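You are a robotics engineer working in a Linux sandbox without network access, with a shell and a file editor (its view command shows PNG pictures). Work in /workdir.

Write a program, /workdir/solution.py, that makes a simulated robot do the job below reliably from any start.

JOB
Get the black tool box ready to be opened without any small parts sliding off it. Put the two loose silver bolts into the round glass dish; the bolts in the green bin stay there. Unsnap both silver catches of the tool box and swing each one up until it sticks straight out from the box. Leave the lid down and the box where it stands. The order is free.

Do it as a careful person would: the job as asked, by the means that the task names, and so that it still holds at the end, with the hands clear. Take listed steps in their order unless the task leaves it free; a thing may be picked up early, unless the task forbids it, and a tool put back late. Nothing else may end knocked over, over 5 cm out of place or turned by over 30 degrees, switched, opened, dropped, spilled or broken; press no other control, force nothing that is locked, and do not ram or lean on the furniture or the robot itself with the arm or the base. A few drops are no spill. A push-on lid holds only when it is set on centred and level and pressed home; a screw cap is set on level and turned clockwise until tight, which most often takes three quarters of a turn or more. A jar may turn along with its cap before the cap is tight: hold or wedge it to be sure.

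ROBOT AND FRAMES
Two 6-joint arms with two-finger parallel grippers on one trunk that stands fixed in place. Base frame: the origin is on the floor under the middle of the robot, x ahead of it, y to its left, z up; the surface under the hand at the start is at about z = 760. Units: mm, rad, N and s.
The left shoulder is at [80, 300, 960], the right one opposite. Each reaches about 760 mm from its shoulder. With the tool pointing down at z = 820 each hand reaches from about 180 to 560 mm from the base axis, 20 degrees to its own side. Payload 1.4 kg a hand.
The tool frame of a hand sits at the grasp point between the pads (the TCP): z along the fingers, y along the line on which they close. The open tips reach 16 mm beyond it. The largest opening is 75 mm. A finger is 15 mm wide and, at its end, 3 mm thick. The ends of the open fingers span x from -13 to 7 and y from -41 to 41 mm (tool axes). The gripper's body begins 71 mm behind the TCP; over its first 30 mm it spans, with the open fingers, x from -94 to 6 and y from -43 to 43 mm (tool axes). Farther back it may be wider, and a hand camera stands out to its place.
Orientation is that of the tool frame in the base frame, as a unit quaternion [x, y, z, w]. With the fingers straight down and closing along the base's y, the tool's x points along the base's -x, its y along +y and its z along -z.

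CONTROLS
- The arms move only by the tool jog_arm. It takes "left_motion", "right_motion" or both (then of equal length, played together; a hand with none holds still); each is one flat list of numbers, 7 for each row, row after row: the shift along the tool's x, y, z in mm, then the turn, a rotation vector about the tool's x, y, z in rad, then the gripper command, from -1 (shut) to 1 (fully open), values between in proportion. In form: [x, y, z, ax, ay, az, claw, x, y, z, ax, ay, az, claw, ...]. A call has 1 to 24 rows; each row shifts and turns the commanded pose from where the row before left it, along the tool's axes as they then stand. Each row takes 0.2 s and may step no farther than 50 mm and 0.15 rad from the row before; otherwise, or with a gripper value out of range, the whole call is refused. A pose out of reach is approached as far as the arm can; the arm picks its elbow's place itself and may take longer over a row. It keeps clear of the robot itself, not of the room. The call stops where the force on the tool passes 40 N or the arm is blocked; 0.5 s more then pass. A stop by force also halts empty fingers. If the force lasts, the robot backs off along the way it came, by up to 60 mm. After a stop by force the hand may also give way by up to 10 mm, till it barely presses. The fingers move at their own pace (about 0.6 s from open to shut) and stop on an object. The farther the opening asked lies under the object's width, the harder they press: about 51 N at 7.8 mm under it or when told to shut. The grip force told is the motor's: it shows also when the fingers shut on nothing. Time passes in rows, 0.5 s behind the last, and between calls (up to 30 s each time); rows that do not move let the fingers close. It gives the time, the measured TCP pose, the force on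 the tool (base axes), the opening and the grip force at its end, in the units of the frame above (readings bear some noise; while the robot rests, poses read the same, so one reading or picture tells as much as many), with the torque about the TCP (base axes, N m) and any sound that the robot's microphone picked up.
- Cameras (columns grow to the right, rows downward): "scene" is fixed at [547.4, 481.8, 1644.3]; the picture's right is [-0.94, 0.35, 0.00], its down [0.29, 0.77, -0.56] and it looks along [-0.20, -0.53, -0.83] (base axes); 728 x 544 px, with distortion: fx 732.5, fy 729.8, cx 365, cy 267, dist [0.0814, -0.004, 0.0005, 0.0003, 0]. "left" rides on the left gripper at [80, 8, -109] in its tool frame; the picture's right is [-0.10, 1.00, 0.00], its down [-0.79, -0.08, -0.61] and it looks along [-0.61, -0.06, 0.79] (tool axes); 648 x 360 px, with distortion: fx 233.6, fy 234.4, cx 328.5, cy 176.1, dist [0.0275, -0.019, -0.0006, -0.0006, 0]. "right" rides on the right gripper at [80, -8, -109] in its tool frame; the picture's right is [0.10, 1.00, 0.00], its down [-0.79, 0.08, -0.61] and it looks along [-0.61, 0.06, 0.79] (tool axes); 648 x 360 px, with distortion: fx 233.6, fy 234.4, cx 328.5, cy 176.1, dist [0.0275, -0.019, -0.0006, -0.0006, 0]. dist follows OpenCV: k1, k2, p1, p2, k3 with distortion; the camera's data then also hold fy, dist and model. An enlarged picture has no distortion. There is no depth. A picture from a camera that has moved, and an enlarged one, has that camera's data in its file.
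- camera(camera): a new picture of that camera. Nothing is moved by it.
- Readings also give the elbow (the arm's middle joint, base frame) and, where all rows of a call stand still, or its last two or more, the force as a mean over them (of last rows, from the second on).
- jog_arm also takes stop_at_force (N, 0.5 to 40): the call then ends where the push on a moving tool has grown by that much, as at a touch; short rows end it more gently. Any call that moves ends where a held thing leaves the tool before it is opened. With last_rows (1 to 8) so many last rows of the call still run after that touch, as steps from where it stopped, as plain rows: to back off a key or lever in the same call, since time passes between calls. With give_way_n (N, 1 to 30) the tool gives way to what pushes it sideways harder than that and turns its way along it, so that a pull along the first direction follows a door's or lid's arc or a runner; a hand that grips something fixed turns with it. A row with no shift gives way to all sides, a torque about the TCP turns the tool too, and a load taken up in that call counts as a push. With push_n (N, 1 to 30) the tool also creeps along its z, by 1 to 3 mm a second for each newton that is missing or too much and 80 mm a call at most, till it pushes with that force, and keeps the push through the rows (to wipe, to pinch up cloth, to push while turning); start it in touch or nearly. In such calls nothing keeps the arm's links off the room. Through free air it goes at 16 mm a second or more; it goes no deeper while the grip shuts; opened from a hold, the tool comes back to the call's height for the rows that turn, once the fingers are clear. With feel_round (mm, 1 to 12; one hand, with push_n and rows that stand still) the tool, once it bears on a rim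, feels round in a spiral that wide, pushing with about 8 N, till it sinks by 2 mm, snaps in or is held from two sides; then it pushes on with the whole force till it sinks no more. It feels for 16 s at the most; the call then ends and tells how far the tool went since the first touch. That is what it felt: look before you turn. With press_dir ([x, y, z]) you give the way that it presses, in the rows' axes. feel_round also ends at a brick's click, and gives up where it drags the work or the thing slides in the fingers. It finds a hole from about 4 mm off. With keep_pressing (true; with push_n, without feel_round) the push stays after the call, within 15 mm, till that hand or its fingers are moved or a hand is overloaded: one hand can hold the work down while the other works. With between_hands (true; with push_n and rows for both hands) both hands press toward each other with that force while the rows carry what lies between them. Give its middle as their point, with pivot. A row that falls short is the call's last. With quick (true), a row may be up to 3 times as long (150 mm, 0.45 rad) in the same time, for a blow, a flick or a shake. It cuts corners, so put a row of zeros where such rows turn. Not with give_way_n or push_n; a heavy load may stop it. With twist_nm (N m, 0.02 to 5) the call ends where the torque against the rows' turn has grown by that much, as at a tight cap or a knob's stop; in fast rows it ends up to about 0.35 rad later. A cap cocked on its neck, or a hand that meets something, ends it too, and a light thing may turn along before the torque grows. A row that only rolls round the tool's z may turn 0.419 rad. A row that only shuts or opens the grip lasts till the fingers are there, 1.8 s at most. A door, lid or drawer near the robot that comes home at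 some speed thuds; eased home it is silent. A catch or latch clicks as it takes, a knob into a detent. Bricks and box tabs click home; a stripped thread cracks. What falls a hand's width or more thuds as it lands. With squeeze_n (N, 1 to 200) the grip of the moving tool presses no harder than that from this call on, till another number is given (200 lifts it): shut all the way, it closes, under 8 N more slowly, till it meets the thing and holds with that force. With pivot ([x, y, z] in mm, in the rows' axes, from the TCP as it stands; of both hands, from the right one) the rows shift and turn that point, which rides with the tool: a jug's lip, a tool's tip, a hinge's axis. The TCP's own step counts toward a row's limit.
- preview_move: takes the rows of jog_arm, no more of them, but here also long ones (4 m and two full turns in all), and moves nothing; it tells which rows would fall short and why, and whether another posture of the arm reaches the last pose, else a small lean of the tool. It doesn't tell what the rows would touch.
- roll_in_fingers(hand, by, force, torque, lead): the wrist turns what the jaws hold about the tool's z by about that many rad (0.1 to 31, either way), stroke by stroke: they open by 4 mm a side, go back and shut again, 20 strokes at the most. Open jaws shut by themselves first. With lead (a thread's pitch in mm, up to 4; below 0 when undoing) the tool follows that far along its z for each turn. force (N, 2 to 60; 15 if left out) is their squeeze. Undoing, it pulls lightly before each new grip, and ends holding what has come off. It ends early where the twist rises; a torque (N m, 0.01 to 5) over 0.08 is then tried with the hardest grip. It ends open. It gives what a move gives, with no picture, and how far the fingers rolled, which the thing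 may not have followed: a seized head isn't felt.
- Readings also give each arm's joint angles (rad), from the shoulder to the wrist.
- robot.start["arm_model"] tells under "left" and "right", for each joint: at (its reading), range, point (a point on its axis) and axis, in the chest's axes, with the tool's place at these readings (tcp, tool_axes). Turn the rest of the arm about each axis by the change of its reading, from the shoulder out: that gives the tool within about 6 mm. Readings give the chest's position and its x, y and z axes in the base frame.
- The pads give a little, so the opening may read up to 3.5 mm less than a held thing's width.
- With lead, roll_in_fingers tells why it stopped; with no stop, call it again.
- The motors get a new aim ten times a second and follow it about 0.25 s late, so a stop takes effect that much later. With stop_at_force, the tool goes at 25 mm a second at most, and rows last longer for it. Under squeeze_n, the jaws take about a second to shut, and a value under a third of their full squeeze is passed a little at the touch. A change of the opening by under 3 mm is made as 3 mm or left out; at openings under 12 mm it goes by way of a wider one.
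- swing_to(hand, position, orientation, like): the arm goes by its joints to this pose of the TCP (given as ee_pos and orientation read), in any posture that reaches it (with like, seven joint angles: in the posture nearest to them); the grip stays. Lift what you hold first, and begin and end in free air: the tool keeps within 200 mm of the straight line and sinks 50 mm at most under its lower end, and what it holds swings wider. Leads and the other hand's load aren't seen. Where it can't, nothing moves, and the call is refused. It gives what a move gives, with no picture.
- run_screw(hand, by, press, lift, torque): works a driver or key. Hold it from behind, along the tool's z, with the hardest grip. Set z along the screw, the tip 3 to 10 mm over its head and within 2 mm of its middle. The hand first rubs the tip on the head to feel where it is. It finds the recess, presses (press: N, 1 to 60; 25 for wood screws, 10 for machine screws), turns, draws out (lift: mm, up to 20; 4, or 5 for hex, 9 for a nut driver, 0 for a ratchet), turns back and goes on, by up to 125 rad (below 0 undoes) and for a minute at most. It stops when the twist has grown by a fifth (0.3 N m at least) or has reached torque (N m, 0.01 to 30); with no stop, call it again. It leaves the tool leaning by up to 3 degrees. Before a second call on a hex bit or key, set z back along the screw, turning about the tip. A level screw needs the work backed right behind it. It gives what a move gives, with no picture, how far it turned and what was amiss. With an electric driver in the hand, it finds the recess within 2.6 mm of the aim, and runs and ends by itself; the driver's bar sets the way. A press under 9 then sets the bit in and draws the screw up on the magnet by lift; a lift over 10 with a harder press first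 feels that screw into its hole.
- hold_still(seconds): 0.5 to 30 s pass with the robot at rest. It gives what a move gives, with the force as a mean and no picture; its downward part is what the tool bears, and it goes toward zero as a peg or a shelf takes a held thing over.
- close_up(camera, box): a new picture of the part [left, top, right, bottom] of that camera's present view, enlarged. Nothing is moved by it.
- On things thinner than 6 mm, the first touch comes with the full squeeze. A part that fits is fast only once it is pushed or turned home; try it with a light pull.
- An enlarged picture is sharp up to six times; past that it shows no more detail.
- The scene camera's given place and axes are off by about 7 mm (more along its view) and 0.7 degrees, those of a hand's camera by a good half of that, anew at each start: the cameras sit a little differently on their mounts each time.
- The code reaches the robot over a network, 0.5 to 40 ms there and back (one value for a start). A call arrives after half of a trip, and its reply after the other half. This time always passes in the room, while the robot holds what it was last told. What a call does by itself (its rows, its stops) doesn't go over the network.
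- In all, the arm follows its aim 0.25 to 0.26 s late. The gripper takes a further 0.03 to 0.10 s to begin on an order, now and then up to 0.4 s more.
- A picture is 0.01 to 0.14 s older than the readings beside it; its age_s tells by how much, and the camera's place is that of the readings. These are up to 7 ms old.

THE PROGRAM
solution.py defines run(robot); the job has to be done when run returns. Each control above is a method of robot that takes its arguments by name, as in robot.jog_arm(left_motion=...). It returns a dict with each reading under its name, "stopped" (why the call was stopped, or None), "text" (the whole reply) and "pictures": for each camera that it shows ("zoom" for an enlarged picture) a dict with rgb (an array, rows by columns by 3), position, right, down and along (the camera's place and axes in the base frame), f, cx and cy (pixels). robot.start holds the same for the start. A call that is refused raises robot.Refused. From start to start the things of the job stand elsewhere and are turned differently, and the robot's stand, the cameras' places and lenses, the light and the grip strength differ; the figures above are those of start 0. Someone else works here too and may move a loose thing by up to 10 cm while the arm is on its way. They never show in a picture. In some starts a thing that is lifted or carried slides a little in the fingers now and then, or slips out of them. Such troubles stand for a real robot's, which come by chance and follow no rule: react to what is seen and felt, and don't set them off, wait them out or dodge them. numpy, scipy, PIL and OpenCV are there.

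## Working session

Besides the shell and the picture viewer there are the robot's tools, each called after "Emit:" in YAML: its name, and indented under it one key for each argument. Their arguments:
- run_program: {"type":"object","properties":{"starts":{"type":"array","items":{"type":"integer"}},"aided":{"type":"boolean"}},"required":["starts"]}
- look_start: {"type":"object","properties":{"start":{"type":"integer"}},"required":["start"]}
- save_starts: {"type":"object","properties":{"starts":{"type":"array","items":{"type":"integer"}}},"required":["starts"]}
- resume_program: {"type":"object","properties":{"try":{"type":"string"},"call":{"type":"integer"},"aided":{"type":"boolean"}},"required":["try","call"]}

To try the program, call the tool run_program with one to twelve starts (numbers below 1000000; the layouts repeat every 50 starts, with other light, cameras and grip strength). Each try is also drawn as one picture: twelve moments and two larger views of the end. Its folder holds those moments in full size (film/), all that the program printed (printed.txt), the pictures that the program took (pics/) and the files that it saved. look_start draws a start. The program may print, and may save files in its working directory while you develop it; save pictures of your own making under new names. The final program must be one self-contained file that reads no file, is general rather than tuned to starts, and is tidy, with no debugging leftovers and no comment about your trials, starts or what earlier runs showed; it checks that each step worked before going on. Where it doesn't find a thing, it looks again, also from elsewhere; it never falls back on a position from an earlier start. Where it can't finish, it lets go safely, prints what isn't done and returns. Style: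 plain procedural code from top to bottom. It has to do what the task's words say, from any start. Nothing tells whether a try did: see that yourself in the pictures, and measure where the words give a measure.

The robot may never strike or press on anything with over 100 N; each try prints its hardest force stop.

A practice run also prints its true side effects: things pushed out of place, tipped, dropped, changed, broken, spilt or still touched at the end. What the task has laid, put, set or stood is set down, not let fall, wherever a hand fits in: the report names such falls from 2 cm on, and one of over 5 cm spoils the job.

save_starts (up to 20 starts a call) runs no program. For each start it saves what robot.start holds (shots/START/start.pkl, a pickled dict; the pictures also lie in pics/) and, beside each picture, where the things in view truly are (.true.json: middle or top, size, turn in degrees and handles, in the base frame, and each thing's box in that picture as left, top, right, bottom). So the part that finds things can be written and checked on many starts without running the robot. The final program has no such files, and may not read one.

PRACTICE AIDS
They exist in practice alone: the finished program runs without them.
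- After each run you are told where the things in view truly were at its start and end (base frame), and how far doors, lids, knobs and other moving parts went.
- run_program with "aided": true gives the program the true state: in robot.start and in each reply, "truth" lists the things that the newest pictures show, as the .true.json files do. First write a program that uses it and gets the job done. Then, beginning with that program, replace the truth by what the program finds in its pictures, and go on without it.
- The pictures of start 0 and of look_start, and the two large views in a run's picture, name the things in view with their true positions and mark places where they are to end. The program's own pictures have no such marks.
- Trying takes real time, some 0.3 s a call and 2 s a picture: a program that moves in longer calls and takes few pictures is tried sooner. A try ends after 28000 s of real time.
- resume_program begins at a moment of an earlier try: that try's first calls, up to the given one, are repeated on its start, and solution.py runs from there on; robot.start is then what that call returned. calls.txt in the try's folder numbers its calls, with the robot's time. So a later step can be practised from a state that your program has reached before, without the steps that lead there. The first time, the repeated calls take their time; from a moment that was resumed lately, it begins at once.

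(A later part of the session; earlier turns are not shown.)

```bash
cd /workdir; cat dev/reg.py dev/mot.py
```

```text
# ---------------------------------------------------------------- cameras
# Each camera has a running estimate of 16 numbers: the box (x, y, z, yaw), the errors of
# the arm's six joint readings, and the shift and turn of the camera on its mount.
BOX_PART, JOINT_PART, MOUNT_SHIFT, MOUNT_TURN = slice(0, 4), slice(4, 10), slice(10, 13), slice(13, 16)


def camera_pose(view, x, in_tool=False):
    """Where a view was taken from, in the box's frame or the tool's, under estimates x."""
    pos = view["read_pos"] + x[..., MOUNT_SHIFT] @ view["read_axes"].T
    axes = view["read_axes"] @ from_rotvec(x[..., MOUNT_TURN])
    if "q" not in view:
        return into_box(x, pos, axes)
    tcp, tool = forward(view["arm"], view["q"])
    pos, axes = (pos - tcp) @ tool, tool.T @ axes
    if in_tool:
        return pos, axes
    tcp, tool = forward(view["arm"], view["q"] + x[..., JOINT_PART])
    return into_box(x, tcp + (tool @ pos[..., None])[..., 0], tool @ axes)


def into_box(x, pos, axes):
    back = turn(2, -x[..., 3])
    return (back @ (pos - x[..., :3])[..., None])[..., 0], back @ axes


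def project(view, points, pose=None):
    """Pixels of points (n by 3); what is outside the lens's field lands far outside the picture."""
    pos, axes = pose or view["pose"]
    c = (points - pos[..., None, :]) @ axes
    a, b = (c[..., i] / np.maximum(c[..., 2], 1e-3) for i in (0, 1))
    k1, k2, p1, p2, _ = view["dist"]
    r2 = np.minimum(a * a + b * b, 3.5)
    gain = 1 + r2 * (k1 + k2 * r2)
    a, b = np.clip(a, -4, 4), np.clip(b, -4, 4)
    return np.stack([a * gain + 2 * p1 * a * b + p2 * (r2 + 2 * a * a),
                     b * gain + 2 * p2 * a * b + p1 * (r2 + 2 * b * b)], axis=-1) * view["focal"] + view["centre"]


def sample(image, pixels):
    """Bilinear values at an array (rows by columns by 2) of pixels; zero outside."""
    return cv2.remap(image, pixels.astype(np.float32), None, cv2.INTER_LINEAR)


def make_view(picture):
    axes = np.column_stack([picture[k] for k in ("right", "down", "along")])
    return {"image": 16 * np.sqrt(picture["rgb"].astype(np.float32)),
            "clear": np.pad(np.ones(np.subtract(picture["rgb"].shape[:2], 6), np.float32), 3),
            "read_pos": np.array(picture["position"], float), "read_axes": Rotation.from_matrix(axes).as_matrix(),
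            "focal": np.array([picture["f"], picture.get("fy", picture["f"])]),
            "centre": np.array([picture["cx"], picture["cy"]]), "dist": picture.get("dist", np.zeros(5))}


def hide(view, points, pose=None, margin=2):
    """Mark the convex body with these corners as blocking the view."""
    outline = cv2.convexHull(np.round(project(view, points, pose)).astype(np.int32))
    cv2.fillConvexPoly(view["clear"], outline, 0.0)
    cv2.polylines(view["clear"], [outline], True, 0.0, 2 * margin + 1)


def corners(cuboid):
    return np.array([[x, y, z] for x in cuboid[:, 0] for y in cuboid[:, 1] for z in cuboid[:, 2]])


def edge_points(a, b, count):
    """Rows of point and direction along the edge from a to b."""
    t = (np.arange(count)[:, None] + 1.0) / (count + 1)
    return np.hstack([a + (b - a) * t, np.tile(unit(b - a), (count, 1))])


def cuboid_edges(cuboid, eye, count):
    """The edges of a standing cuboid that can be seen from eye."""
    rows, c = [], corners(cuboid)
    for i in range(8):
        for axis in range(3):
            if i & (4 >> axis):
                continue
            a, b = c[i], c[i | (4 >> axis)]
            sight = unit(eye - (a + b) / 2) * np.sign(a - cuboid.mean(0))
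            sight[axis] = -1
            if sight.max() > 0.06:
                rows.append(edge_points(a, b, count))
    return rows


def catch_point(side, angle, point):
    """A point of a catch, given from its hinge, when the catch is swung up by angle degrees."""
    return CATCH_HINGE + [0, CATCH_Y[side], 0] + point @ turn(1, np.radians(angle)).T


def catch_edges(side, angle):
    c = catch_point(side, angle, CATCH_PLATE)
    return [edge_points(c[i - 1], c[i], 6) for i in range(4)]


def passes_through(eye, points, cuboid):
    """Which sight lines from eye to the points pass through the cuboid."""
    ray = points - eye
    ray = np.where(np.abs(ray) < 1e-6, 1e-6, ray)
    a, b = (cuboid[0] - eye) / ray, (cuboid[1] - eye) / ray
    return np.maximum(np.minimum(a, b).max(-1), 0) < np.minimum(np.maximum(a, b).min(-1), 1)


def hidden_by_box(eye, points, margin):
    """Which points the box or its handle hide from eye, with these grown by a margin."""
    return np.any([passes_through(eye, points, part + [[-margin], [margin]]) for part in (BOX, *HANDLE)], axis=0)


def box_edges(eye, shut_catches):
    handle = np.vstack([edge for part, count in zip(HANDLE + [[0.5], [-0.5]], (14, 3, 3))
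                        for edge in cuboid_edges(part, eye, count)])
    rows = cuboid_edges(BOX, eye, 24) + [handle[~hidden_by_box(eye, handle[:, :3], -1)]]
    if eye[0] < BOX[0, 0] - 80:
        for side in shut_catches:
            rows += catch_edges(side, 0)
    return np.vstack(rows)


def finger_edges(opening):
    rows = []
    for side in (-1, 1):
        c = (FINGER_OUTLINE + [0, opening / 2, 0]) * [1, side, 1]
        rows += [edge_points(c[i], c[i + 1], count) for i, count in ((0, 15), (1, 15), (4, 20))]
    return np.vstack(rows)


def edge_distances(image):
    """For eight directions, each pixel's distance to the nearest straight edge with that normal."""
    smooth = cv2.GaussianBlur(image, (0, 0), 0.8)
    gx, gy = (cv2.Sobel(smooth, -1, i, 1 - i, scale=1 / 8) for i in (1, 0))
    xx, xy, yy = (cv2.GaussianBlur((a * b).sum(2), (0, 0), 1.5) for a, b in ((gx, gx), (gx, gy), (gy, gy)))
    split = np.hypot(xx - yy, 2 * xy)
    strength = np.sqrt((xx + yy + split) / 2) - 2 * np.sqrt(np.abs(xx + yy - split) / 2)
    angle = np.arctan2(2 * xy, xx - yy) / 2
    crest = (strength > 2.5) & (strength > 0.8 * cv2.dilate(strength, np.ones((3, 3))))
    return np.array([cv2.distanceTransform(np.uint8(~crest | (np.abs(np.sin(angle - k * np.pi / 8)) > 0.27)),
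                                           cv2.DIST_L2, 3) for k in range(8)])


def edge_pixels(view, edges, pose):
    pixels = project(view, edges[:, :3], pose)
    along = unit(project(view, edges[:, :3] + edges[:, 3:], pose) - pixels)
    return pixels, along, along @ [[0, 1], [-1, 0]]


def edge_slopes(view, edges, x, normals, in_tool):
    """How far each edge moves along its normal in the picture for a change of each number of x."""
    moved = project(view, edges[:, :3], camera_pose(view, x + np.vstack([np.zeros(16), 1e-4 * np.eye(16)]), in_tool))
    return ((moved[1:] - moved[0]) * normals).sum(2).T / 1e-4


def search_pose(view, edges, x, cov, in_tool):
    """Among many estimates that cov allows, the one that lays the most edges on the picture's."""
    rng = np.random.default_rng(0)
    distances = edge_distances(view["image"])
    pixels, _, normals = edge_pixels(view, edges, camera_pose(view, x, in_tool))
    bins = np.round(np.arctan2(normals[:, 1], normals[:, 0]) * 8 / np.pi).astype(int) % 8
    near = np.abs(pixels - view["centre"]).max(1) < 500
    slopes = edge_slopes(view, edges[near], x, normals[near], in_tool)
    weight = np.linalg.inv(cov)
    cloud = x + rng.standard_normal((12000, 16)) @ np.linalg.cholesky(cov).T
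    for blur, keep in ((8.0, 300), (5.0, 150), (3.0, 60), (2.0, 30), (1.5, 1)):
        pixels = project(view, edges[:, :3], camera_pose(view, cloud, in_tool))
        column, row = (np.clip(pixels[..., i] + 0.5, 0, view["clear"].shape[1 - i] - 1).astype(int) for i in (0, 1))
        fit = np.where(view["clear"][row, column] > 0, np.exp(-0.5 * (distances[bins, row, column] / blur) ** 2), 0.3)
        score = fit.mean(1) - 0.002 * (((cloud - x) @ weight) * (cloud - x)).sum(1)
        best = cloud[np.argsort(-score)[:keep]]
        spread = np.linalg.cholesky(np.linalg.inv(weight + 8 * slopes.T @ slopes / (len(slopes) * blur ** 2)))
        cloud = np.vstack([best, np.repeat(best, 3000 // keep, 0) + rng.standard_normal((3000, 16)) @ spread.T])
    return best[0]


def match_edges(view, edges, pose, reach):
    """Offset along its normal from each edge to the strongest contrast within reach, and that contrast."""
    pixels, along, normals = edge_pixels(view, edges, pose)
    steps = np.arange(-reach - 1, reach + 1.01, 0.5)
    line = pixels[:, None] + steps[:, None] * normals[:, None]
    profile = sum(sample(view["image"], line + k * along[:, None]) for k in range(-2, 3)) / 5
    contrast = np.linalg.norm(profile[:, 2:] - profile[:, :-2], axis=2)
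    rows, k = np.arange(len(edges)), contrast[:, 1:-1].argmax(1) + 1
    before, peak, after = contrast[rows, k - 1], contrast[rows, k], contrast[rows, k + 1]
    offset = steps[k + 1] + np.clip(0.25 * (before - after) / np.minimum(before - 2 * peak + after, -1e-6), -0.5, 0.5)
    # The square root that lifts the dark tones also shifts an edge toward its dark side.
    offset += 0.35 * np.sign((profile[rows, k + 2] - profile[rows, k]).sum(1))
    return offset, normals, np.where(sample(view["clear"], line).min(1) > 0.99, peak, np.nan)


def register(view, estimate, edges, in_tool=False):
    """Update a camera's estimate so that the edges lie on the picture's; False if they do not fit."""
    prior, weight = estimate["x"], np.linalg.inv(estimate["cov"])
    view["fit"] = 0, 0, 0
    if np.sum(np.abs(project(view, edges[:, :3], camera_pose(view, prior, in_tool)) - view["centre"]).max(1) < 400) < 25:
        return False
    x = search_pose(view, edges[::2], prior, estimate["cov"], in_tool)
    for reach in (4, 3, 2, 2, 2, 2):
        pose = camera_pose(view, x, in_tool)
        offset, normals, contrast = match_edges(view, edges, pose, reach)
        sigma = np.maximum(1.5, 1.5 * view["focal"][0] / np.linalg.norm(edges[:, :3] - pose[0], axis=1))
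        trust = np.clip((np.nan_to_num(contrast) - 5) / 15, 0, 1) / (1 + (3 * offset / reach) ** 2) / sigma ** 2
        slopes = edge_slopes(view, edges, x, normals, in_tool)
        gained = weight + slopes.T @ (trust[:, None] * slopes)
        x = x + np.linalg.solve(gained, slopes.T @ (trust * offset) - weight @ (x - prior))
    fitting = np.sum((contrast > 8) & (np.abs(offset) < 1))
    view["fit"] = fitting, np.isfinite(contrast).sum(), (x - prior) @ weight @ (x - prior)
    if fitting < max(25, 0.3 * np.isfinite(contrast).sum()):
        return False
    estimate.update(x=x, cov=np.linalg.inv(gained))
    return True


# ---------------------------------------------------------------- room for the hand
def finger_points():
    """Points over the surface of the +y finger, with the pad's face at y = 0."""
    rows = []
    for z in (15.5, 10, 3, -5, -13, -22, -32, -44, -57, -71, -90):
        far = np.interp(z, (-62, -30, 15.5), (-92, -40, -6))
        thick = np.interp(z, (-71, -15, 15.5), (28, 6.5, 3))
        rows += [(x, y, z) for x in np.linspace(far, 7, int((7 - far) / 11) + 2) for y in (0, thick)]
    return np.array(rows)


FINGER = finger_points()


def hand_spheres(arm, opening):
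    """Centres (tool frame) and radii of spheres that cover the fingers, the wrist, the camera and the load."""
    finger = FINGER + np.multiply.outer(opening, [[0, 0.5, 0]])
    body = [(x, y, -86, 15) for x in (-79, -56, -32, -9) for y in (-28, 0, 28)]
    body += [(-44, 0, z, 34) for z in (-115, -145)] + [(-44, 0, -175, 45), (-44, 0, -225, 50)]
    body += [(x, arm["lens"][1], -112, 9) for x in (10, 25, 40, 55)] + [(*arm["lens"], 16)]
    body = np.array(body + arm["load"], float)
    centres = [finger, finger * [1, -1, 1], np.broadcast_to(body[:, :3], np.shape(opening) + (len(body), 3))]
    return np.concatenate(centres, axis=-2), np.r_[np.zeros(2 * len(FINGER)), body[:, 3]]


def cuboid_distance(points, cuboid):
    d = np.maximum(cuboid[0] - points, points - cuboid[1])
    return np.linalg.norm(np.maximum(d, 0), axis=-1) + np.minimum(d.max(-1), 0)


def bolt_axis(bolt):
    return np.array([np.cos(bolt["yaw"]), np.sin(bolt["yaw"]), 0.0])


def bolt_distance(points, bolt):
    """Distance to a bolt, whose axis points from its head to its tail."""
    d = points - bolt["pos"]
    along = d @ bolt_axis(bolt)
    across = np.sqrt(np.maximum((d * d).sum(-1) - along ** 2, 0))
    shank = np.hypot(np.maximum(np.abs(along) - BOLT_LENGTH / 2, 0), across) - SHANK_RADIUS
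    head = np.hypot(np.maximum(np.abs(along + 25.5) - 3.5, 0), np.maximum(across - HEAD_RADIUS, 0))
    return np.minimum(shank, head)


def dish_distance(points, centre):
    ring = np.abs(np.linalg.norm(points[..., :2] - centre[:2], axis=-1) - DISH_RADIUS + 1.5) - 1.5
    return np.hypot(np.maximum(ring, 0), np.maximum(points[..., 2] - DISH_HEIGHT, 0))


def catch_cuboid(job, side):
    plate = catch_point(side, job["catches"][side], np.vstack([CATCH_PLATE, CATCH_PLATE + [10, 0, 0]]))
    return np.array([plate.min(0), plate.max(0)])


def place_points(pos, axes, points):
    return pos[..., None, :] + points @ np.swapaxes(axes, -1, -2)


def things_distance(job, points, skip=()):
    """Distance to the handle, the catches, the dish and the bolts, less what is named in skip."""
    gaps = [cuboid_distance(points, HANDLE_BLOCK)]
    gaps += [cuboid_distance(points, catch_cuboid(job, side)) for side in HANDS if side not in skip]
    gaps += [bolt_distance(points, bolt) for bolt in job["bolts"] + job["laid"] if not any(bolt is s for s in skip)]
    if job["dish"] is not None:
        gaps.append(dish_distance(points, job["dish"]))
    return np.min(gaps, axis=0)


def clearance(job, arm, pos, axes, opening, skip=(), tips_down=False):
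    """The gap between the hand, with what it holds, and everything known, for poses in the box's frame."""
    centres, radii = hand_spheres(arm, opening)
    points = place_points(pos, axes, centres)
    ground = np.minimum(cuboid_distance(points, BOX), points[..., 2])
    if tips_down:
        ground = np.where(centres[..., 2] > -35, np.inf, ground)
    return (np.minimum(ground, things_distance(job, points, skip)) - radii).min(-1)


# ---------------------------------------------------------------- moving
class Stuck(Exception):
    """A step cannot be done."""


def joints(job, arm):
    """The joint readings, with the left arm's mirrored ones counted like the right arm's."""
    q = np.array(job["reading"][arm["name"] + "_joint angles"])[JOINTS]
    return q if arm["name"] == "right" else q * [-1, 1, 1, 1, -1, -1] + [0, 0, 0, 0, np.pi, 0]


def opening_of(job, arm):
    return job["reading"][arm["name"] + "_opening"]


def pose_at(arm, q):
    """The true pose of the tool in the box's frame at these joint readings."""
    return into_box(arm["x"], *forward(arm, q + arm["x"][JOINT_PART]))


def hand_pose(job, arm):
    return pose_at(arm, joints(job, arm))


def solve(arm, pos, axes, spare=3.0):
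    """Joint readings that bring the tool to poses in the box's frame, and which of them can be reached."""
    yaw = turn(2, arm["x"][3])
    true, stretch = inverse(arm, pos @ yaw.T + arm["x"][:3], yaw @ axes)
    q = true - arm["x"][JOINT_PART]
    low, high = arm["limits"][:, 0] + 0.03, arm["limits"][:, 1] - 0.03
    return q, (stretch > spare) & np.all((np.minimum(q, true) > low) & (np.maximum(q, true) < high), axis=-1)


def blend(arm, waypoints, mm, rad):
    """Joint readings along straight joint moves through the waypoints, the first one left out."""
    steps = []
    for a, b in zip(waypoints[:-1], waypoints[1:]):
        pos, axes = forward(arm, np.linspace(a, b, 9))
        spin = np.linalg.norm(to_rotvec(np.swapaxes(axes[:-1], 1, 2) @ axes[1:]), axis=1)
        count = 1 + int(8 * max(np.linalg.norm(np.diff(pos, axis=0), axis=1).max() / mm, spin.max() / rad))
        steps.append(np.linspace(a, b, count + 1)[1:])
    return np.vstack(steps)


def play(job, arm, path, openings=None, **options):
    """Jog through a path of joint readings; False if a call was stopped or fell short."""
    name = arm["name"]
    pos, axes = forward(arm, np.vstack([arm["aim"], path]))
    back = np.swapaxes(axes[:-1], -1, -2)
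    openings = np.broadcast_to(arm["opening"] if openings is None else openings, len(path))
    rows = np.column_stack([(back @ np.diff(pos, axis=0)[..., None])[..., 0], to_rotvec(back @ axes[1:]),
                            np.clip(openings / 37.5 - 1, -1, 1)])
    arm["opening"] = openings[-1]
    for first in range(0, len(rows), 24):
        reading = job["robot"].jog_arm(**{name + "_motion": rows[first:first + 24].ravel().tolist()}, **options)
        job["reading"] = reading
        if reading["stopped"] or any("out of reach" in key for key in reading):
            arm.update(aim=joints(job, arm), lead=np.zeros(6))
            return False
    arm["aim"] = path[-1]
    return True


def set_opening(job, arm, opening, **options):
    play(job, arm, arm["aim"][None], opening, **options)


def trim(job, arm, pos, axes, height_weight=1.0):
    """In free air, lead the command by what the tool still lacks of a place, mostly with the light wrist joints."""
    weights, ease = np.array([1, 1, height_weight]), np.array([0.002, 0.0015, 0.003, 0.01, 0.01, 0])
    for _ in range(5):
        here = pose_at(arm, joints(job, arm) + np.vstack([np.zeros(6), np.diag(ease)]))[0] * weights
        error, slopes = pos * weights - here[0], here[1:] - here[0]
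        if np.linalg.norm(error) < 1.2:
            break
        step = ease * (slopes @ np.linalg.solve(slopes.T @ slopes + 0.3 * np.eye(3), error))
        if not play(job, arm, (arm["aim"] + np.clip(step, -0.04, 0.04))[None]):
            return
    arm["lead"] = arm["aim"] - solve(arm, pos, axes)[0]


def glide(job, arm, pos, axes, mm=15.0, openings=None, **options):
    """Go along a straight line to a pose, with the opening changing evenly between two values if given."""
    pos0, axes0 = pose_at(arm, arm["aim"] - arm["lead"])
    spin = to_rotvec(axes0.T @ axes)
    count = 1 + int(max(np.linalg.norm(pos - pos0) / mm, np.linalg.norm(spin) * max(200 / mm, 10),
                        0 if openings is None else np.ptp(openings) / 4))
    t = np.arange(1, count + 1)[:, None] / count
    path, reached = solve(arm, pos0 + (pos - pos0) * t, axes0 @ from_rotvec(spin * t), spare=0.3)
    if openings is not None:
        openings = np.interp(t[:, 0], (0, 1), openings)
    return reached.all() and play(job, arm, path + arm["lead"], openings, **options)


def travel(job, arm, pos, axes, opening=None):
    """Move to a pose by the shortest way found that keeps clear of things; False if it does not get there."""
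    goal, reached = solve(arm, pos, axes, spare=1.0)
    if not reached:
        return False
    rng = np.random.default_rng(1)
    start, width = joints(job, arm), max(opening_of(job, arm), opening or 0)
    start_gap, goal_gap = clearance(job, arm, *pose_at(arm, np.array([start, goal])), width)
    routes = [[start, goal]]
    for k in range(600):
        shares = [rng.uniform(0.1, 0.9)] if k < 250 else [rng.uniform(0, 0.3), rng.uniform(0.7, 1)]
        pos, axes = pose_at(arm, start + np.outer(shares, goal - start))
        away = rng.uniform([-150, -120, -20], [10, 60, 150], (len(shares), 3)) * rng.uniform(0.2, 1.3)
        via, reached = solve(arm, pos + away, axes @ from_rotvec(rng.normal(0, 0.15, (len(shares), 3))))
        if reached.all():
            routes.append([start, *via, goal])
    routes.sort(key=lambda route: np.linalg.norm(np.diff(route, axis=0) * [4, 4, 3, 2, 1.5, 0.5], axis=1).sum())
    for margin, slack in ((22.0, 1.5), (10.0, 1.5), (4.0, 5.0)):
        for route in routes:
            pos, axes = pose_at(arm, blend(arm, route, 15, 0.08))
            needed = np.minimum(start_gap + 0.15 * np.linalg.norm(pos - pose_at(arm, start)[0], axis=1),
                                goal_gap + 0.15 * np.linalg.norm(pos - pos[-1], axis=1))
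            if np.all(clearance(job, arm, pos, axes, width) > np.minimum(margin, needed - slack)):
                arm["lead"] = np.zeros(6)
                return play(job, arm, blend(arm, [arm["aim"]] + route[1:], 40, 0.135), opening)
    return False
```

```bash
cd /workdir; cat dev/see.py dev/find.py
```

```text
# ---------------------------------------------------------------- looking
def start_job(robot):
    """Find the box in the scene picture and each hand camera's place from the fingers that it sees."""
    start = robot.start
    job = {"robot": robot, "reading": start, "bolts": [], "laid": [], "dish": None, "misses": [],
           "catches": {side: 0.0 for side in HANDS}}
    job["scene"] = {"x": np.r_[620, 0, TABLE_Z, np.zeros(13)],
                    "cov": np.diag(np.r_[80, 130, 2, 0.15, [1e-4] * 6, 5, 5, 8, [0.009] * 3] ** 2)}
    view = make_view(start["pictures"]["scene"])
    found = register(view, job["scene"], box_edges(camera_pose(view, job["scene"]["x"])[0], HANDS))
    job["scene_view"] = dict(view, pose=camera_pose(view, job["scene"]["x"]))
    box_spread = [12, 12, 2, 0.012] if found else [80, 130, 2, 0.15]
    for name in HANDS:
        model = start["arm_model"][name]
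        arm = {"name": name, "opening": 75.0, "lead": np.zeros(6), "load": [], "calibrated": False, "limits": np.array(model["range"])[JOINTS],
               "root": np.add(start["chest position"], np.multiply(model["point"][0], [1, 1, 0])),
               "x": np.r_[job["scene"]["x"][BOX_PART], np.zeros(12)],
               "cov": np.diag(np.r_[box_spread, [0.015] * 3, [0.05] * 3, 3.5, 3.5, 5.5, [0.005] * 3] ** 2)}
        arm["aim"] = joints(job, arm)
        view = make_view(start["pictures"][name])
        view.update(arm=arm, q=arm["aim"])
        register(view, arm, finger_edges(opening_of(job, arm)), in_tool=True)
        arm["lens"] = camera_pose(view, np.zeros(16), in_tool=True)[0]
        job[name] = arm
    return job


def hand_view(job, arm, picture):
    """A hand camera's picture, with the gripper marked as blocking the view."""
    view = make_view(picture)
    view.update(arm=arm, q=joints(job, arm))
    pose, half = camera_pose(view, arm["x"], in_tool=True), opening_of(job, arm) / 2
    for side in (-1, 1):
        for part in ([(9, 0, 16), (9, 3, 16), (-9, 0, 16), (9, 21, -50), (9, 0, -50), (-60, 0, -50)],
                     [(9, 21, -50), (9, 0, -50), (-60, 0, -50), (9, 34, -71), (9, 0, -90), (-94, 0, -62)]):
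            hide(view, (np.array(part) + [0, half, 0]) * [1, side, 1], pose, 3)
    hide(view, corners(np.array([[-94, -70, -95], [12, 70, -68]])), pose, 3)
    return view



def look(job, arm):
    """A new picture from a hand's camera; the box's edges in it refine where the hand is."""
    job["reading"] = job["robot"].hold_still(seconds=0.5)
    view = hand_view(job, arm, job["robot"].camera(camera=arm["name"])["pictures"][arm["name"]])
    arm["cov"] = arm["cov"] + np.diag(np.r_[0.6, 0.6, 0, 0.001, [0.0025] * 6, np.zeros(6)] ** 2)
    view["placed"] = register(view, arm, box_edges(camera_pose(view, arm["x"])[0], shut_catches(job)))
    view["pose"] = camera_pose(view, arm["x"])
    return view


def enlarge(job, camera, view, points):
    """An enlarged picture of the part of a view that shows these points."""
    pixels, size = project(view, points), np.array(view["clear"].shape[::-1])
    low = np.clip(pixels.min(0) - 12, 0, size - 60)
    high = np.clip(pixels.max(0) + 12, low + 60, size)
    return job["robot"].close_up(camera=camera, box=[int(v) for v in (*low, *high)])["pictures"]["zoom"]


def look_closer(job, arm, view, centre, size):
    zoom = hand_view(job, arm, enlarge(job, arm["name"], view, corners(centre + np.array([[-size, -size, 0], [size, size, 25]]))))
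    return dict(zoom, pose=camera_pose(zoom, arm["x"]))


def look_at_lid(job):
    """The lid in an enlarged picture of the scene camera."""
    scene = job["scene"]
    view = make_view(enlarge(job, "scene", job["scene_view"], corners(BOX)[1::2]))
    scene["cov"] = scene["cov"] + np.diag(np.r_[3, 3, 0, 0.01, np.zeros(12)] ** 2)
    register(view, scene, box_edges(camera_pose(view, scene["x"])[0], shut_catches(job)))
    return dict(view, pose=camera_pose(view, scene["x"]))


def shut_catches(job):
    return [side for side in HANDS if job["catches"][side] < 4]


# ---------------------------------------------------------------- finding bolts and the dish
def floor_plan(area, height, step):
    """A grid of points (rows along y, columns along x) over area = (x0, y0, x1, y1)."""
    x, y = np.meshgrid(np.arange(area[0], area[2] + 1.0, step), np.arange(area[1], area[3] + 1.0, step))
    return np.stack([x, y, np.full_like(x, height)], axis=-1)


def surface_hits(view, height):
    """For each pixel, the point where its sight line meets the level surface at height."""
    rows, columns = view["clear"].shape
    flat = (np.dstack(np.meshgrid(np.arange(columns), np.arange(rows))) - view["centre"]) / view["focal"]
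    r2 = (flat ** 2).sum(2, keepdims=True)
    flat = flat / (1 + r2 * (view["dist"][0] + view["dist"][1] * r2))
    eye, rays = view["pose"][0], np.dstack([flat, np.ones((rows, columns))]) @ view["pose"][1].T
    return eye + rays * np.abs(eye[2] - height) / np.maximum(-rays[..., 2:], 1e-3)


def surface_masks(view, height):
    """The pixels that show the lid or the table, and those where nothing of the box or the hand is in front."""
    eye, hits = view["pose"][0], surface_hits(view, height)
    clear = view["clear"] > 0
    for part in HANDLE + [[-1.5], [1.5]] if height == LID_Z else [BOX + [[-14, -4, -4], [4, 4, 4]]]:
        clear &= ~passes_through(eye, hits, part)
    limits = BOX[1, :2] - 3 if height == LID_Z else 900
    return clear & np.all(np.abs(hits[..., :2]) < limits, axis=-1), np.float32(clear)


def pixels_of(view, points):
    """Pixels for an array of points with three axes."""
    return project(view, points.reshape(-1, 3)).reshape(*points.shape[:2], 2)


def scale_at(view, point):
    """Pixels for each mm at a point."""
    return view["focal"][0] / np.linalg.norm(point - view["pose"][0])


def disc(radius):
    return cv2.getStructuringElement(cv2.MORPH_ELLIPSE, (2 * max(1, int(round(radius))) + 1,) * 2)


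def masked_blur(values, mask, sigma):
    weight = mask.astype(np.float32)
    return cv2.GaussianBlur(values * weight, (0, 0), sigma) / np.maximum(cv2.GaussianBlur(weight, (0, 0), sigma), 1e-3)


def metal_evidence(view, mask, scale):
    """From -1 to 1, how much a pixel looks like a bolt: streaked or bright, where lid and shadows are smooth."""
    grey = cv2.GaussianBlur(view["image"].mean(2), (0, 0), 0.6)
    kernel = disc(2 * scale)
    streaks = cv2.morphologyEx(grey, cv2.MORPH_CLOSE, kernel) - cv2.morphologyEx(grey, cv2.MORPH_OPEN, kernel)
    level = max(6.0, 3 * np.median(streaks[mask]))
    filled = np.where(mask, grey, masked_blur(grey, mask, 12 * scale))
    ground = cv2.medianBlur(np.uint8(np.clip(filled, 0, 255)), 2 * min(int(22 * scale), 100) + 1)
    streaked = np.where(mask, np.clip(1.5 * np.log(streaks / level + 1e-3), -1, 1), -1).astype(np.float32)
    bright, shaded = np.clip((grey - ground) / 30 - 0.3, 0, 0.7), np.clip((ground - grey) / 40 - 0.3, 0, 1)
    evidence = cv2.morphologyEx(streaked, cv2.MORPH_CLOSE, disc(3 * scale)) + bright - shaded
    return (np.clip(evidence, -1, 1) * mask).astype(np.float32)


def bolt_turn(yaw):
    """The axes of a lying bolt, which rests on its head and on the end of its shank."""
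    return turn(2, yaw) @ turn(1, 0.07)


def bolt_model(eye):
    """For an eye in the bolt's frame: its visible edges, and weighted points on and around its shank."""
    side = unit(np.cross([1, 0, 0], eye))
    rows = [edge_points(np.array([-22, 0, 0]) + r * side, np.array([30, 0, 0]) + r * side, 14) for r in (-5, 5)]
    angles = np.arange(7) * np.pi / 3
    hexagon = HEAD_RADIUS * np.column_stack([0 * angles, np.cos(angles), np.sin(angles)])
    facing_eye = [(a + b) @ (eye - (a + b) / 2) > 0 for a, b in zip(hexagon[:-1], hexagon[1:])]
    for k in range(6):
        if facing_eye[k] or facing_eye[k - 1]:
            rows.append(edge_points(hexagon[k] + [-29, 0, 0], hexagon[k] + [-22, 0, 0], 2))
        for x, end_seen in ((-29, eye[0] < -29), (-22, eye[0] > -22)):
            if facing_eye[k] or end_seen:
                rows.append(edge_points(hexagon[k] + [x, 0, 0], hexagon[k + 1] + [x, 0, 0], 2))
        if facing_eye[k] or eye[0] > 29:
            rows.append(edge_points(0.55 * hexagon[k] + [29, 0, 0], 0.55 * hexagon[k + 1] + [29, 0, 0], 1))
    edges = np.vstack(rows)
    spots = [(x, r, 1.0) for x in range(-20, 29, 4) for r in (-2.5, 0, 2.5)]
    spots += [(x, r, -0.5) for x in range(-8, 29, 4) for r in (-9, 9)] + [(38, r, -1.0) for r in (-3, 0, 3)]
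    spots += [(x, r, 1.0) for x in (-27, -23) for r in (-8, -5, 5, 8)] + [(-40, r, -1.0) for r in (-6, -3, 0, 3, 6)]
    spots = np.array([(x, *(r * side[1:]), weight) for x, r, weight in spots])
    edges = edges[~passes_through(eye, edges[:, :3], np.array([[-28.5, -7, -7], [-22.5, 7, 7]]))]
    return edges, spots


def prepare_outlines(view, scale):
    """Bring out the sharp edges of a view, and not the soft ones of shadows, given its pixels for each mm."""
    view["reach"] = max(1.0, 0.6 * scale)
    fine, coarse = (cv2.GaussianBlur(view["image"], (0, 0), width * view["reach"]) for width in (0.6, 2.5))
    view["sharp"] = fine - 0.7 * coarse


def edge_fit(view, clear, pos, axes, edges, level):
    """From 0 to 1, how much contrast lies across a model's edges at each of many poses."""
    pixels = pixels_of(view, place_points(pos, axes, edges[:, :3]))
    along = view["reach"] * unit(pixels_of(view, place_points(pos, axes, edges[:, :3] + edges[:, 3:])) - pixels)
    across = along @ [[0, 1], [-1, 0]]
    step, drift = (np.linalg.norm(sample(view["sharp"], pixels + d) - sample(view["sharp"], pixels - d), axis=-1)
                   for d in (across, along))
    contrast = np.maximum(step - drift, 0)
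    seen = sample(clear, pixels) > 0.99
    return np.where(seen, contrast ** 2 / (contrast ** 2 + level ** 2), 0.3).mean(1)


def fit_bolt(view, clear, evidence, spot, yaw):
    """The bolt that best fits the picture near a spot, with its head at either end."""
    fits = []
    for heading in (yaw, yaw + np.pi):
        edges, spots = bolt_model((view["pose"][0] - spot) @ bolt_turn(heading))

        def pose_of(trials):
            return spot + trials[..., :2] @ turn(2, heading).T[:2], bolt_turn(heading + trials[..., 2])

        def cost_of(trials):
            pos, axes = pose_of(trials)
            pixels = pixels_of(view, place_points(pos, axes, spots[:, :3]))
            cover = sample(evidence, pixels) @ spots[:, 3] / np.abs(spots[:, 3]).sum()
            return -edge_fit(view, clear, pos, axes, edges, 7) - 0.4 * cover

        best, cost = best_choice(cost_of, (-20, -6, -0.25), (20, 6, 0.25), 8000)
        fits.append({"pos": pose_of(best)[0], "yaw": heading + best[2], "score": -cost})
    return max(fits, key=lambda bolt: bolt["score"])


def refit_bolt(view, bolt):
    """The small shift across the line of sight that lays a known bolt on the picture, and how well it fits."""
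    eye, clear = view["pose"][0], surface_masks(view, bolt["floor"])[1]
    prepare_outlines(view, scale_at(view, bolt["pos"]))
    edges = bolt_model((eye - bolt["pos"]) @ bolt_turn(bolt["yaw"]))[0]
    left = unit(np.cross(UP, bolt["pos"] - eye))
    across = np.array([left, np.cross(unit(bolt["pos"] - eye), left)])

    def cost_of(trials):
        fit = edge_fit(view, clear, bolt["pos"] + trials[:, :2] @ across, bolt_turn(bolt["yaw"] + trials[:, 2]), edges, 7)
        return 0.002 * (trials[:, :2] ** 2).sum(1) - fit

    best, cost = best_choice(cost_of, (-8, -7, -0.12), (8, 7, 0.12), 6000)
    return best[:2] @ across, -cost


def match_bolts(view, clear, evidence, area, height, limit):
    """Up to limit bolts in an area, the likeliest first."""
    grid = floor_plan(area, height + BOLT_AXIS_Z, 1.0)
    plan = sample(evidence, pixels_of(view, grid))
    yaws, strokes, found = np.radians(np.arange(0, 180, 7.5)), [], []
    offsets = floor_plan((-27, -27, 27, 27), 0, 1.0)
    for yaw in yaws:
        stroke = np.all(np.abs(offsets @ turn(2, yaw))[..., :2] <= [26, 3.5], axis=-1)
        strokes.append(np.float32(stroke / stroke.sum()))
    while len(found) < limit:
        scores = np.array([cv2.filter2D(plan, -1, stroke, borderType=cv2.BORDER_CONSTANT) for stroke in strokes])
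        k, row, column = np.unravel_index(scores.argmax(), scores.shape)
        if scores.max() < 0.05:
            break
        bolt = fit_bolt(view, clear, evidence, grid[row, column], yaws[k])
        found.append(dict(bolt, floor=height))
        for taken in (bolt, {"pos": grid[row, column], "yaw": yaws[k]}):
            plan = np.where(bolt_distance(grid, taken) < 4, np.minimum(plan, 0), plan)
    found.sort(key=lambda bolt: -bolt["score"])
    return [bolt for k, bolt in enumerate(found) if all(bolt_distance(bolt["pos"], b) > 3 for b in found[:k])]


def find_bolts(view, area, height, limit):
    """The bolts that a view shows in an area of the lid, the table or the dish's floor."""
    surface, clear = surface_masks(view, height)
    if surface.sum() < 500:
        return []
    scale = scale_at(view, np.r_[np.add(area[:2], area[2:]) / 2, height])
    prepare_outlines(view, scale)
    return match_bolts(view, clear, metal_evidence(view, surface, scale), area, height, limit)


def dish_outline(view, centres, margin):
    """Pixels around the outline of dishes at these centres, a margin outside of it."""
    angles = np.linspace(0, 2 * np.pi, 40, endpoint=False)
    outward = np.column_stack([np.cos(angles), np.sin(angles), 0 * angles])
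    wall_seen = (view["pose"][0] - centres) @ outward.T > DISH_RADIUS
    return pixels_of(view, centres[:, None] + (DISH_RADIUS + margin) * outward + DISH_HEIGHT * ~wall_seen[..., None] * UP)


def find_dish(view, area):
    """The centre of the dish's base and how sure it is: the glass is paler than the wood all around its outline."""
    image = cv2.GaussianBlur(view["image"], (0, 0), 0.7)
    pale, clear = np.minimum(image[..., 2] / (image[..., 0] + 1), 1), surface_masks(view, 0)[1]

    def fit(centres, margin, full):
        inside, outside = (dish_outline(view, centres, side * margin) for side in (-1, 1))
        seen = np.minimum(sample(clear, inside), sample(clear, outside)) > 0.99
        return (np.clip((sample(pale, inside) - sample(pale, outside)) / full, -1, 1) * seen).mean(1)

    centres = floor_plan(area, 0, 4.0).reshape(-1, 3)
    centre = centres[fit(centres, 6, 0.15).argmax()]
    centre = centre + best_choice(lambda shift: -fit(centre + shift, 1.5, 0.3), (-9, -9, -8), (9, 9, 8), 3000)[0]
    return centre, fit(centre[None], 3, 0.12)[0]


def find_catch_angle(view, side):
    """How many degrees a catch is swung up, and how well its outline fits there."""
    hinge = catch_point(side, 0, np.zeros(3))
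    edges = np.vstack(catch_edges(side, 0)) - np.r_[hinge, 0, 0, 0]
    prepare_outlines(view, scale_at(view, hinge))

    def cost_of(trials):
        fit = edge_fit(view, view["clear"], hinge + trials[:, 1:], turn(1, np.radians(trials[:, 0])), edges, 10)
        return 0.003 * (trials[:, 1:] ** 2).sum(1) - fit

    best, cost = best_choice(cost_of, (0, -4, -4, -4), (105, 4, 4, 4), 12000)
    return best[0], -cost
```

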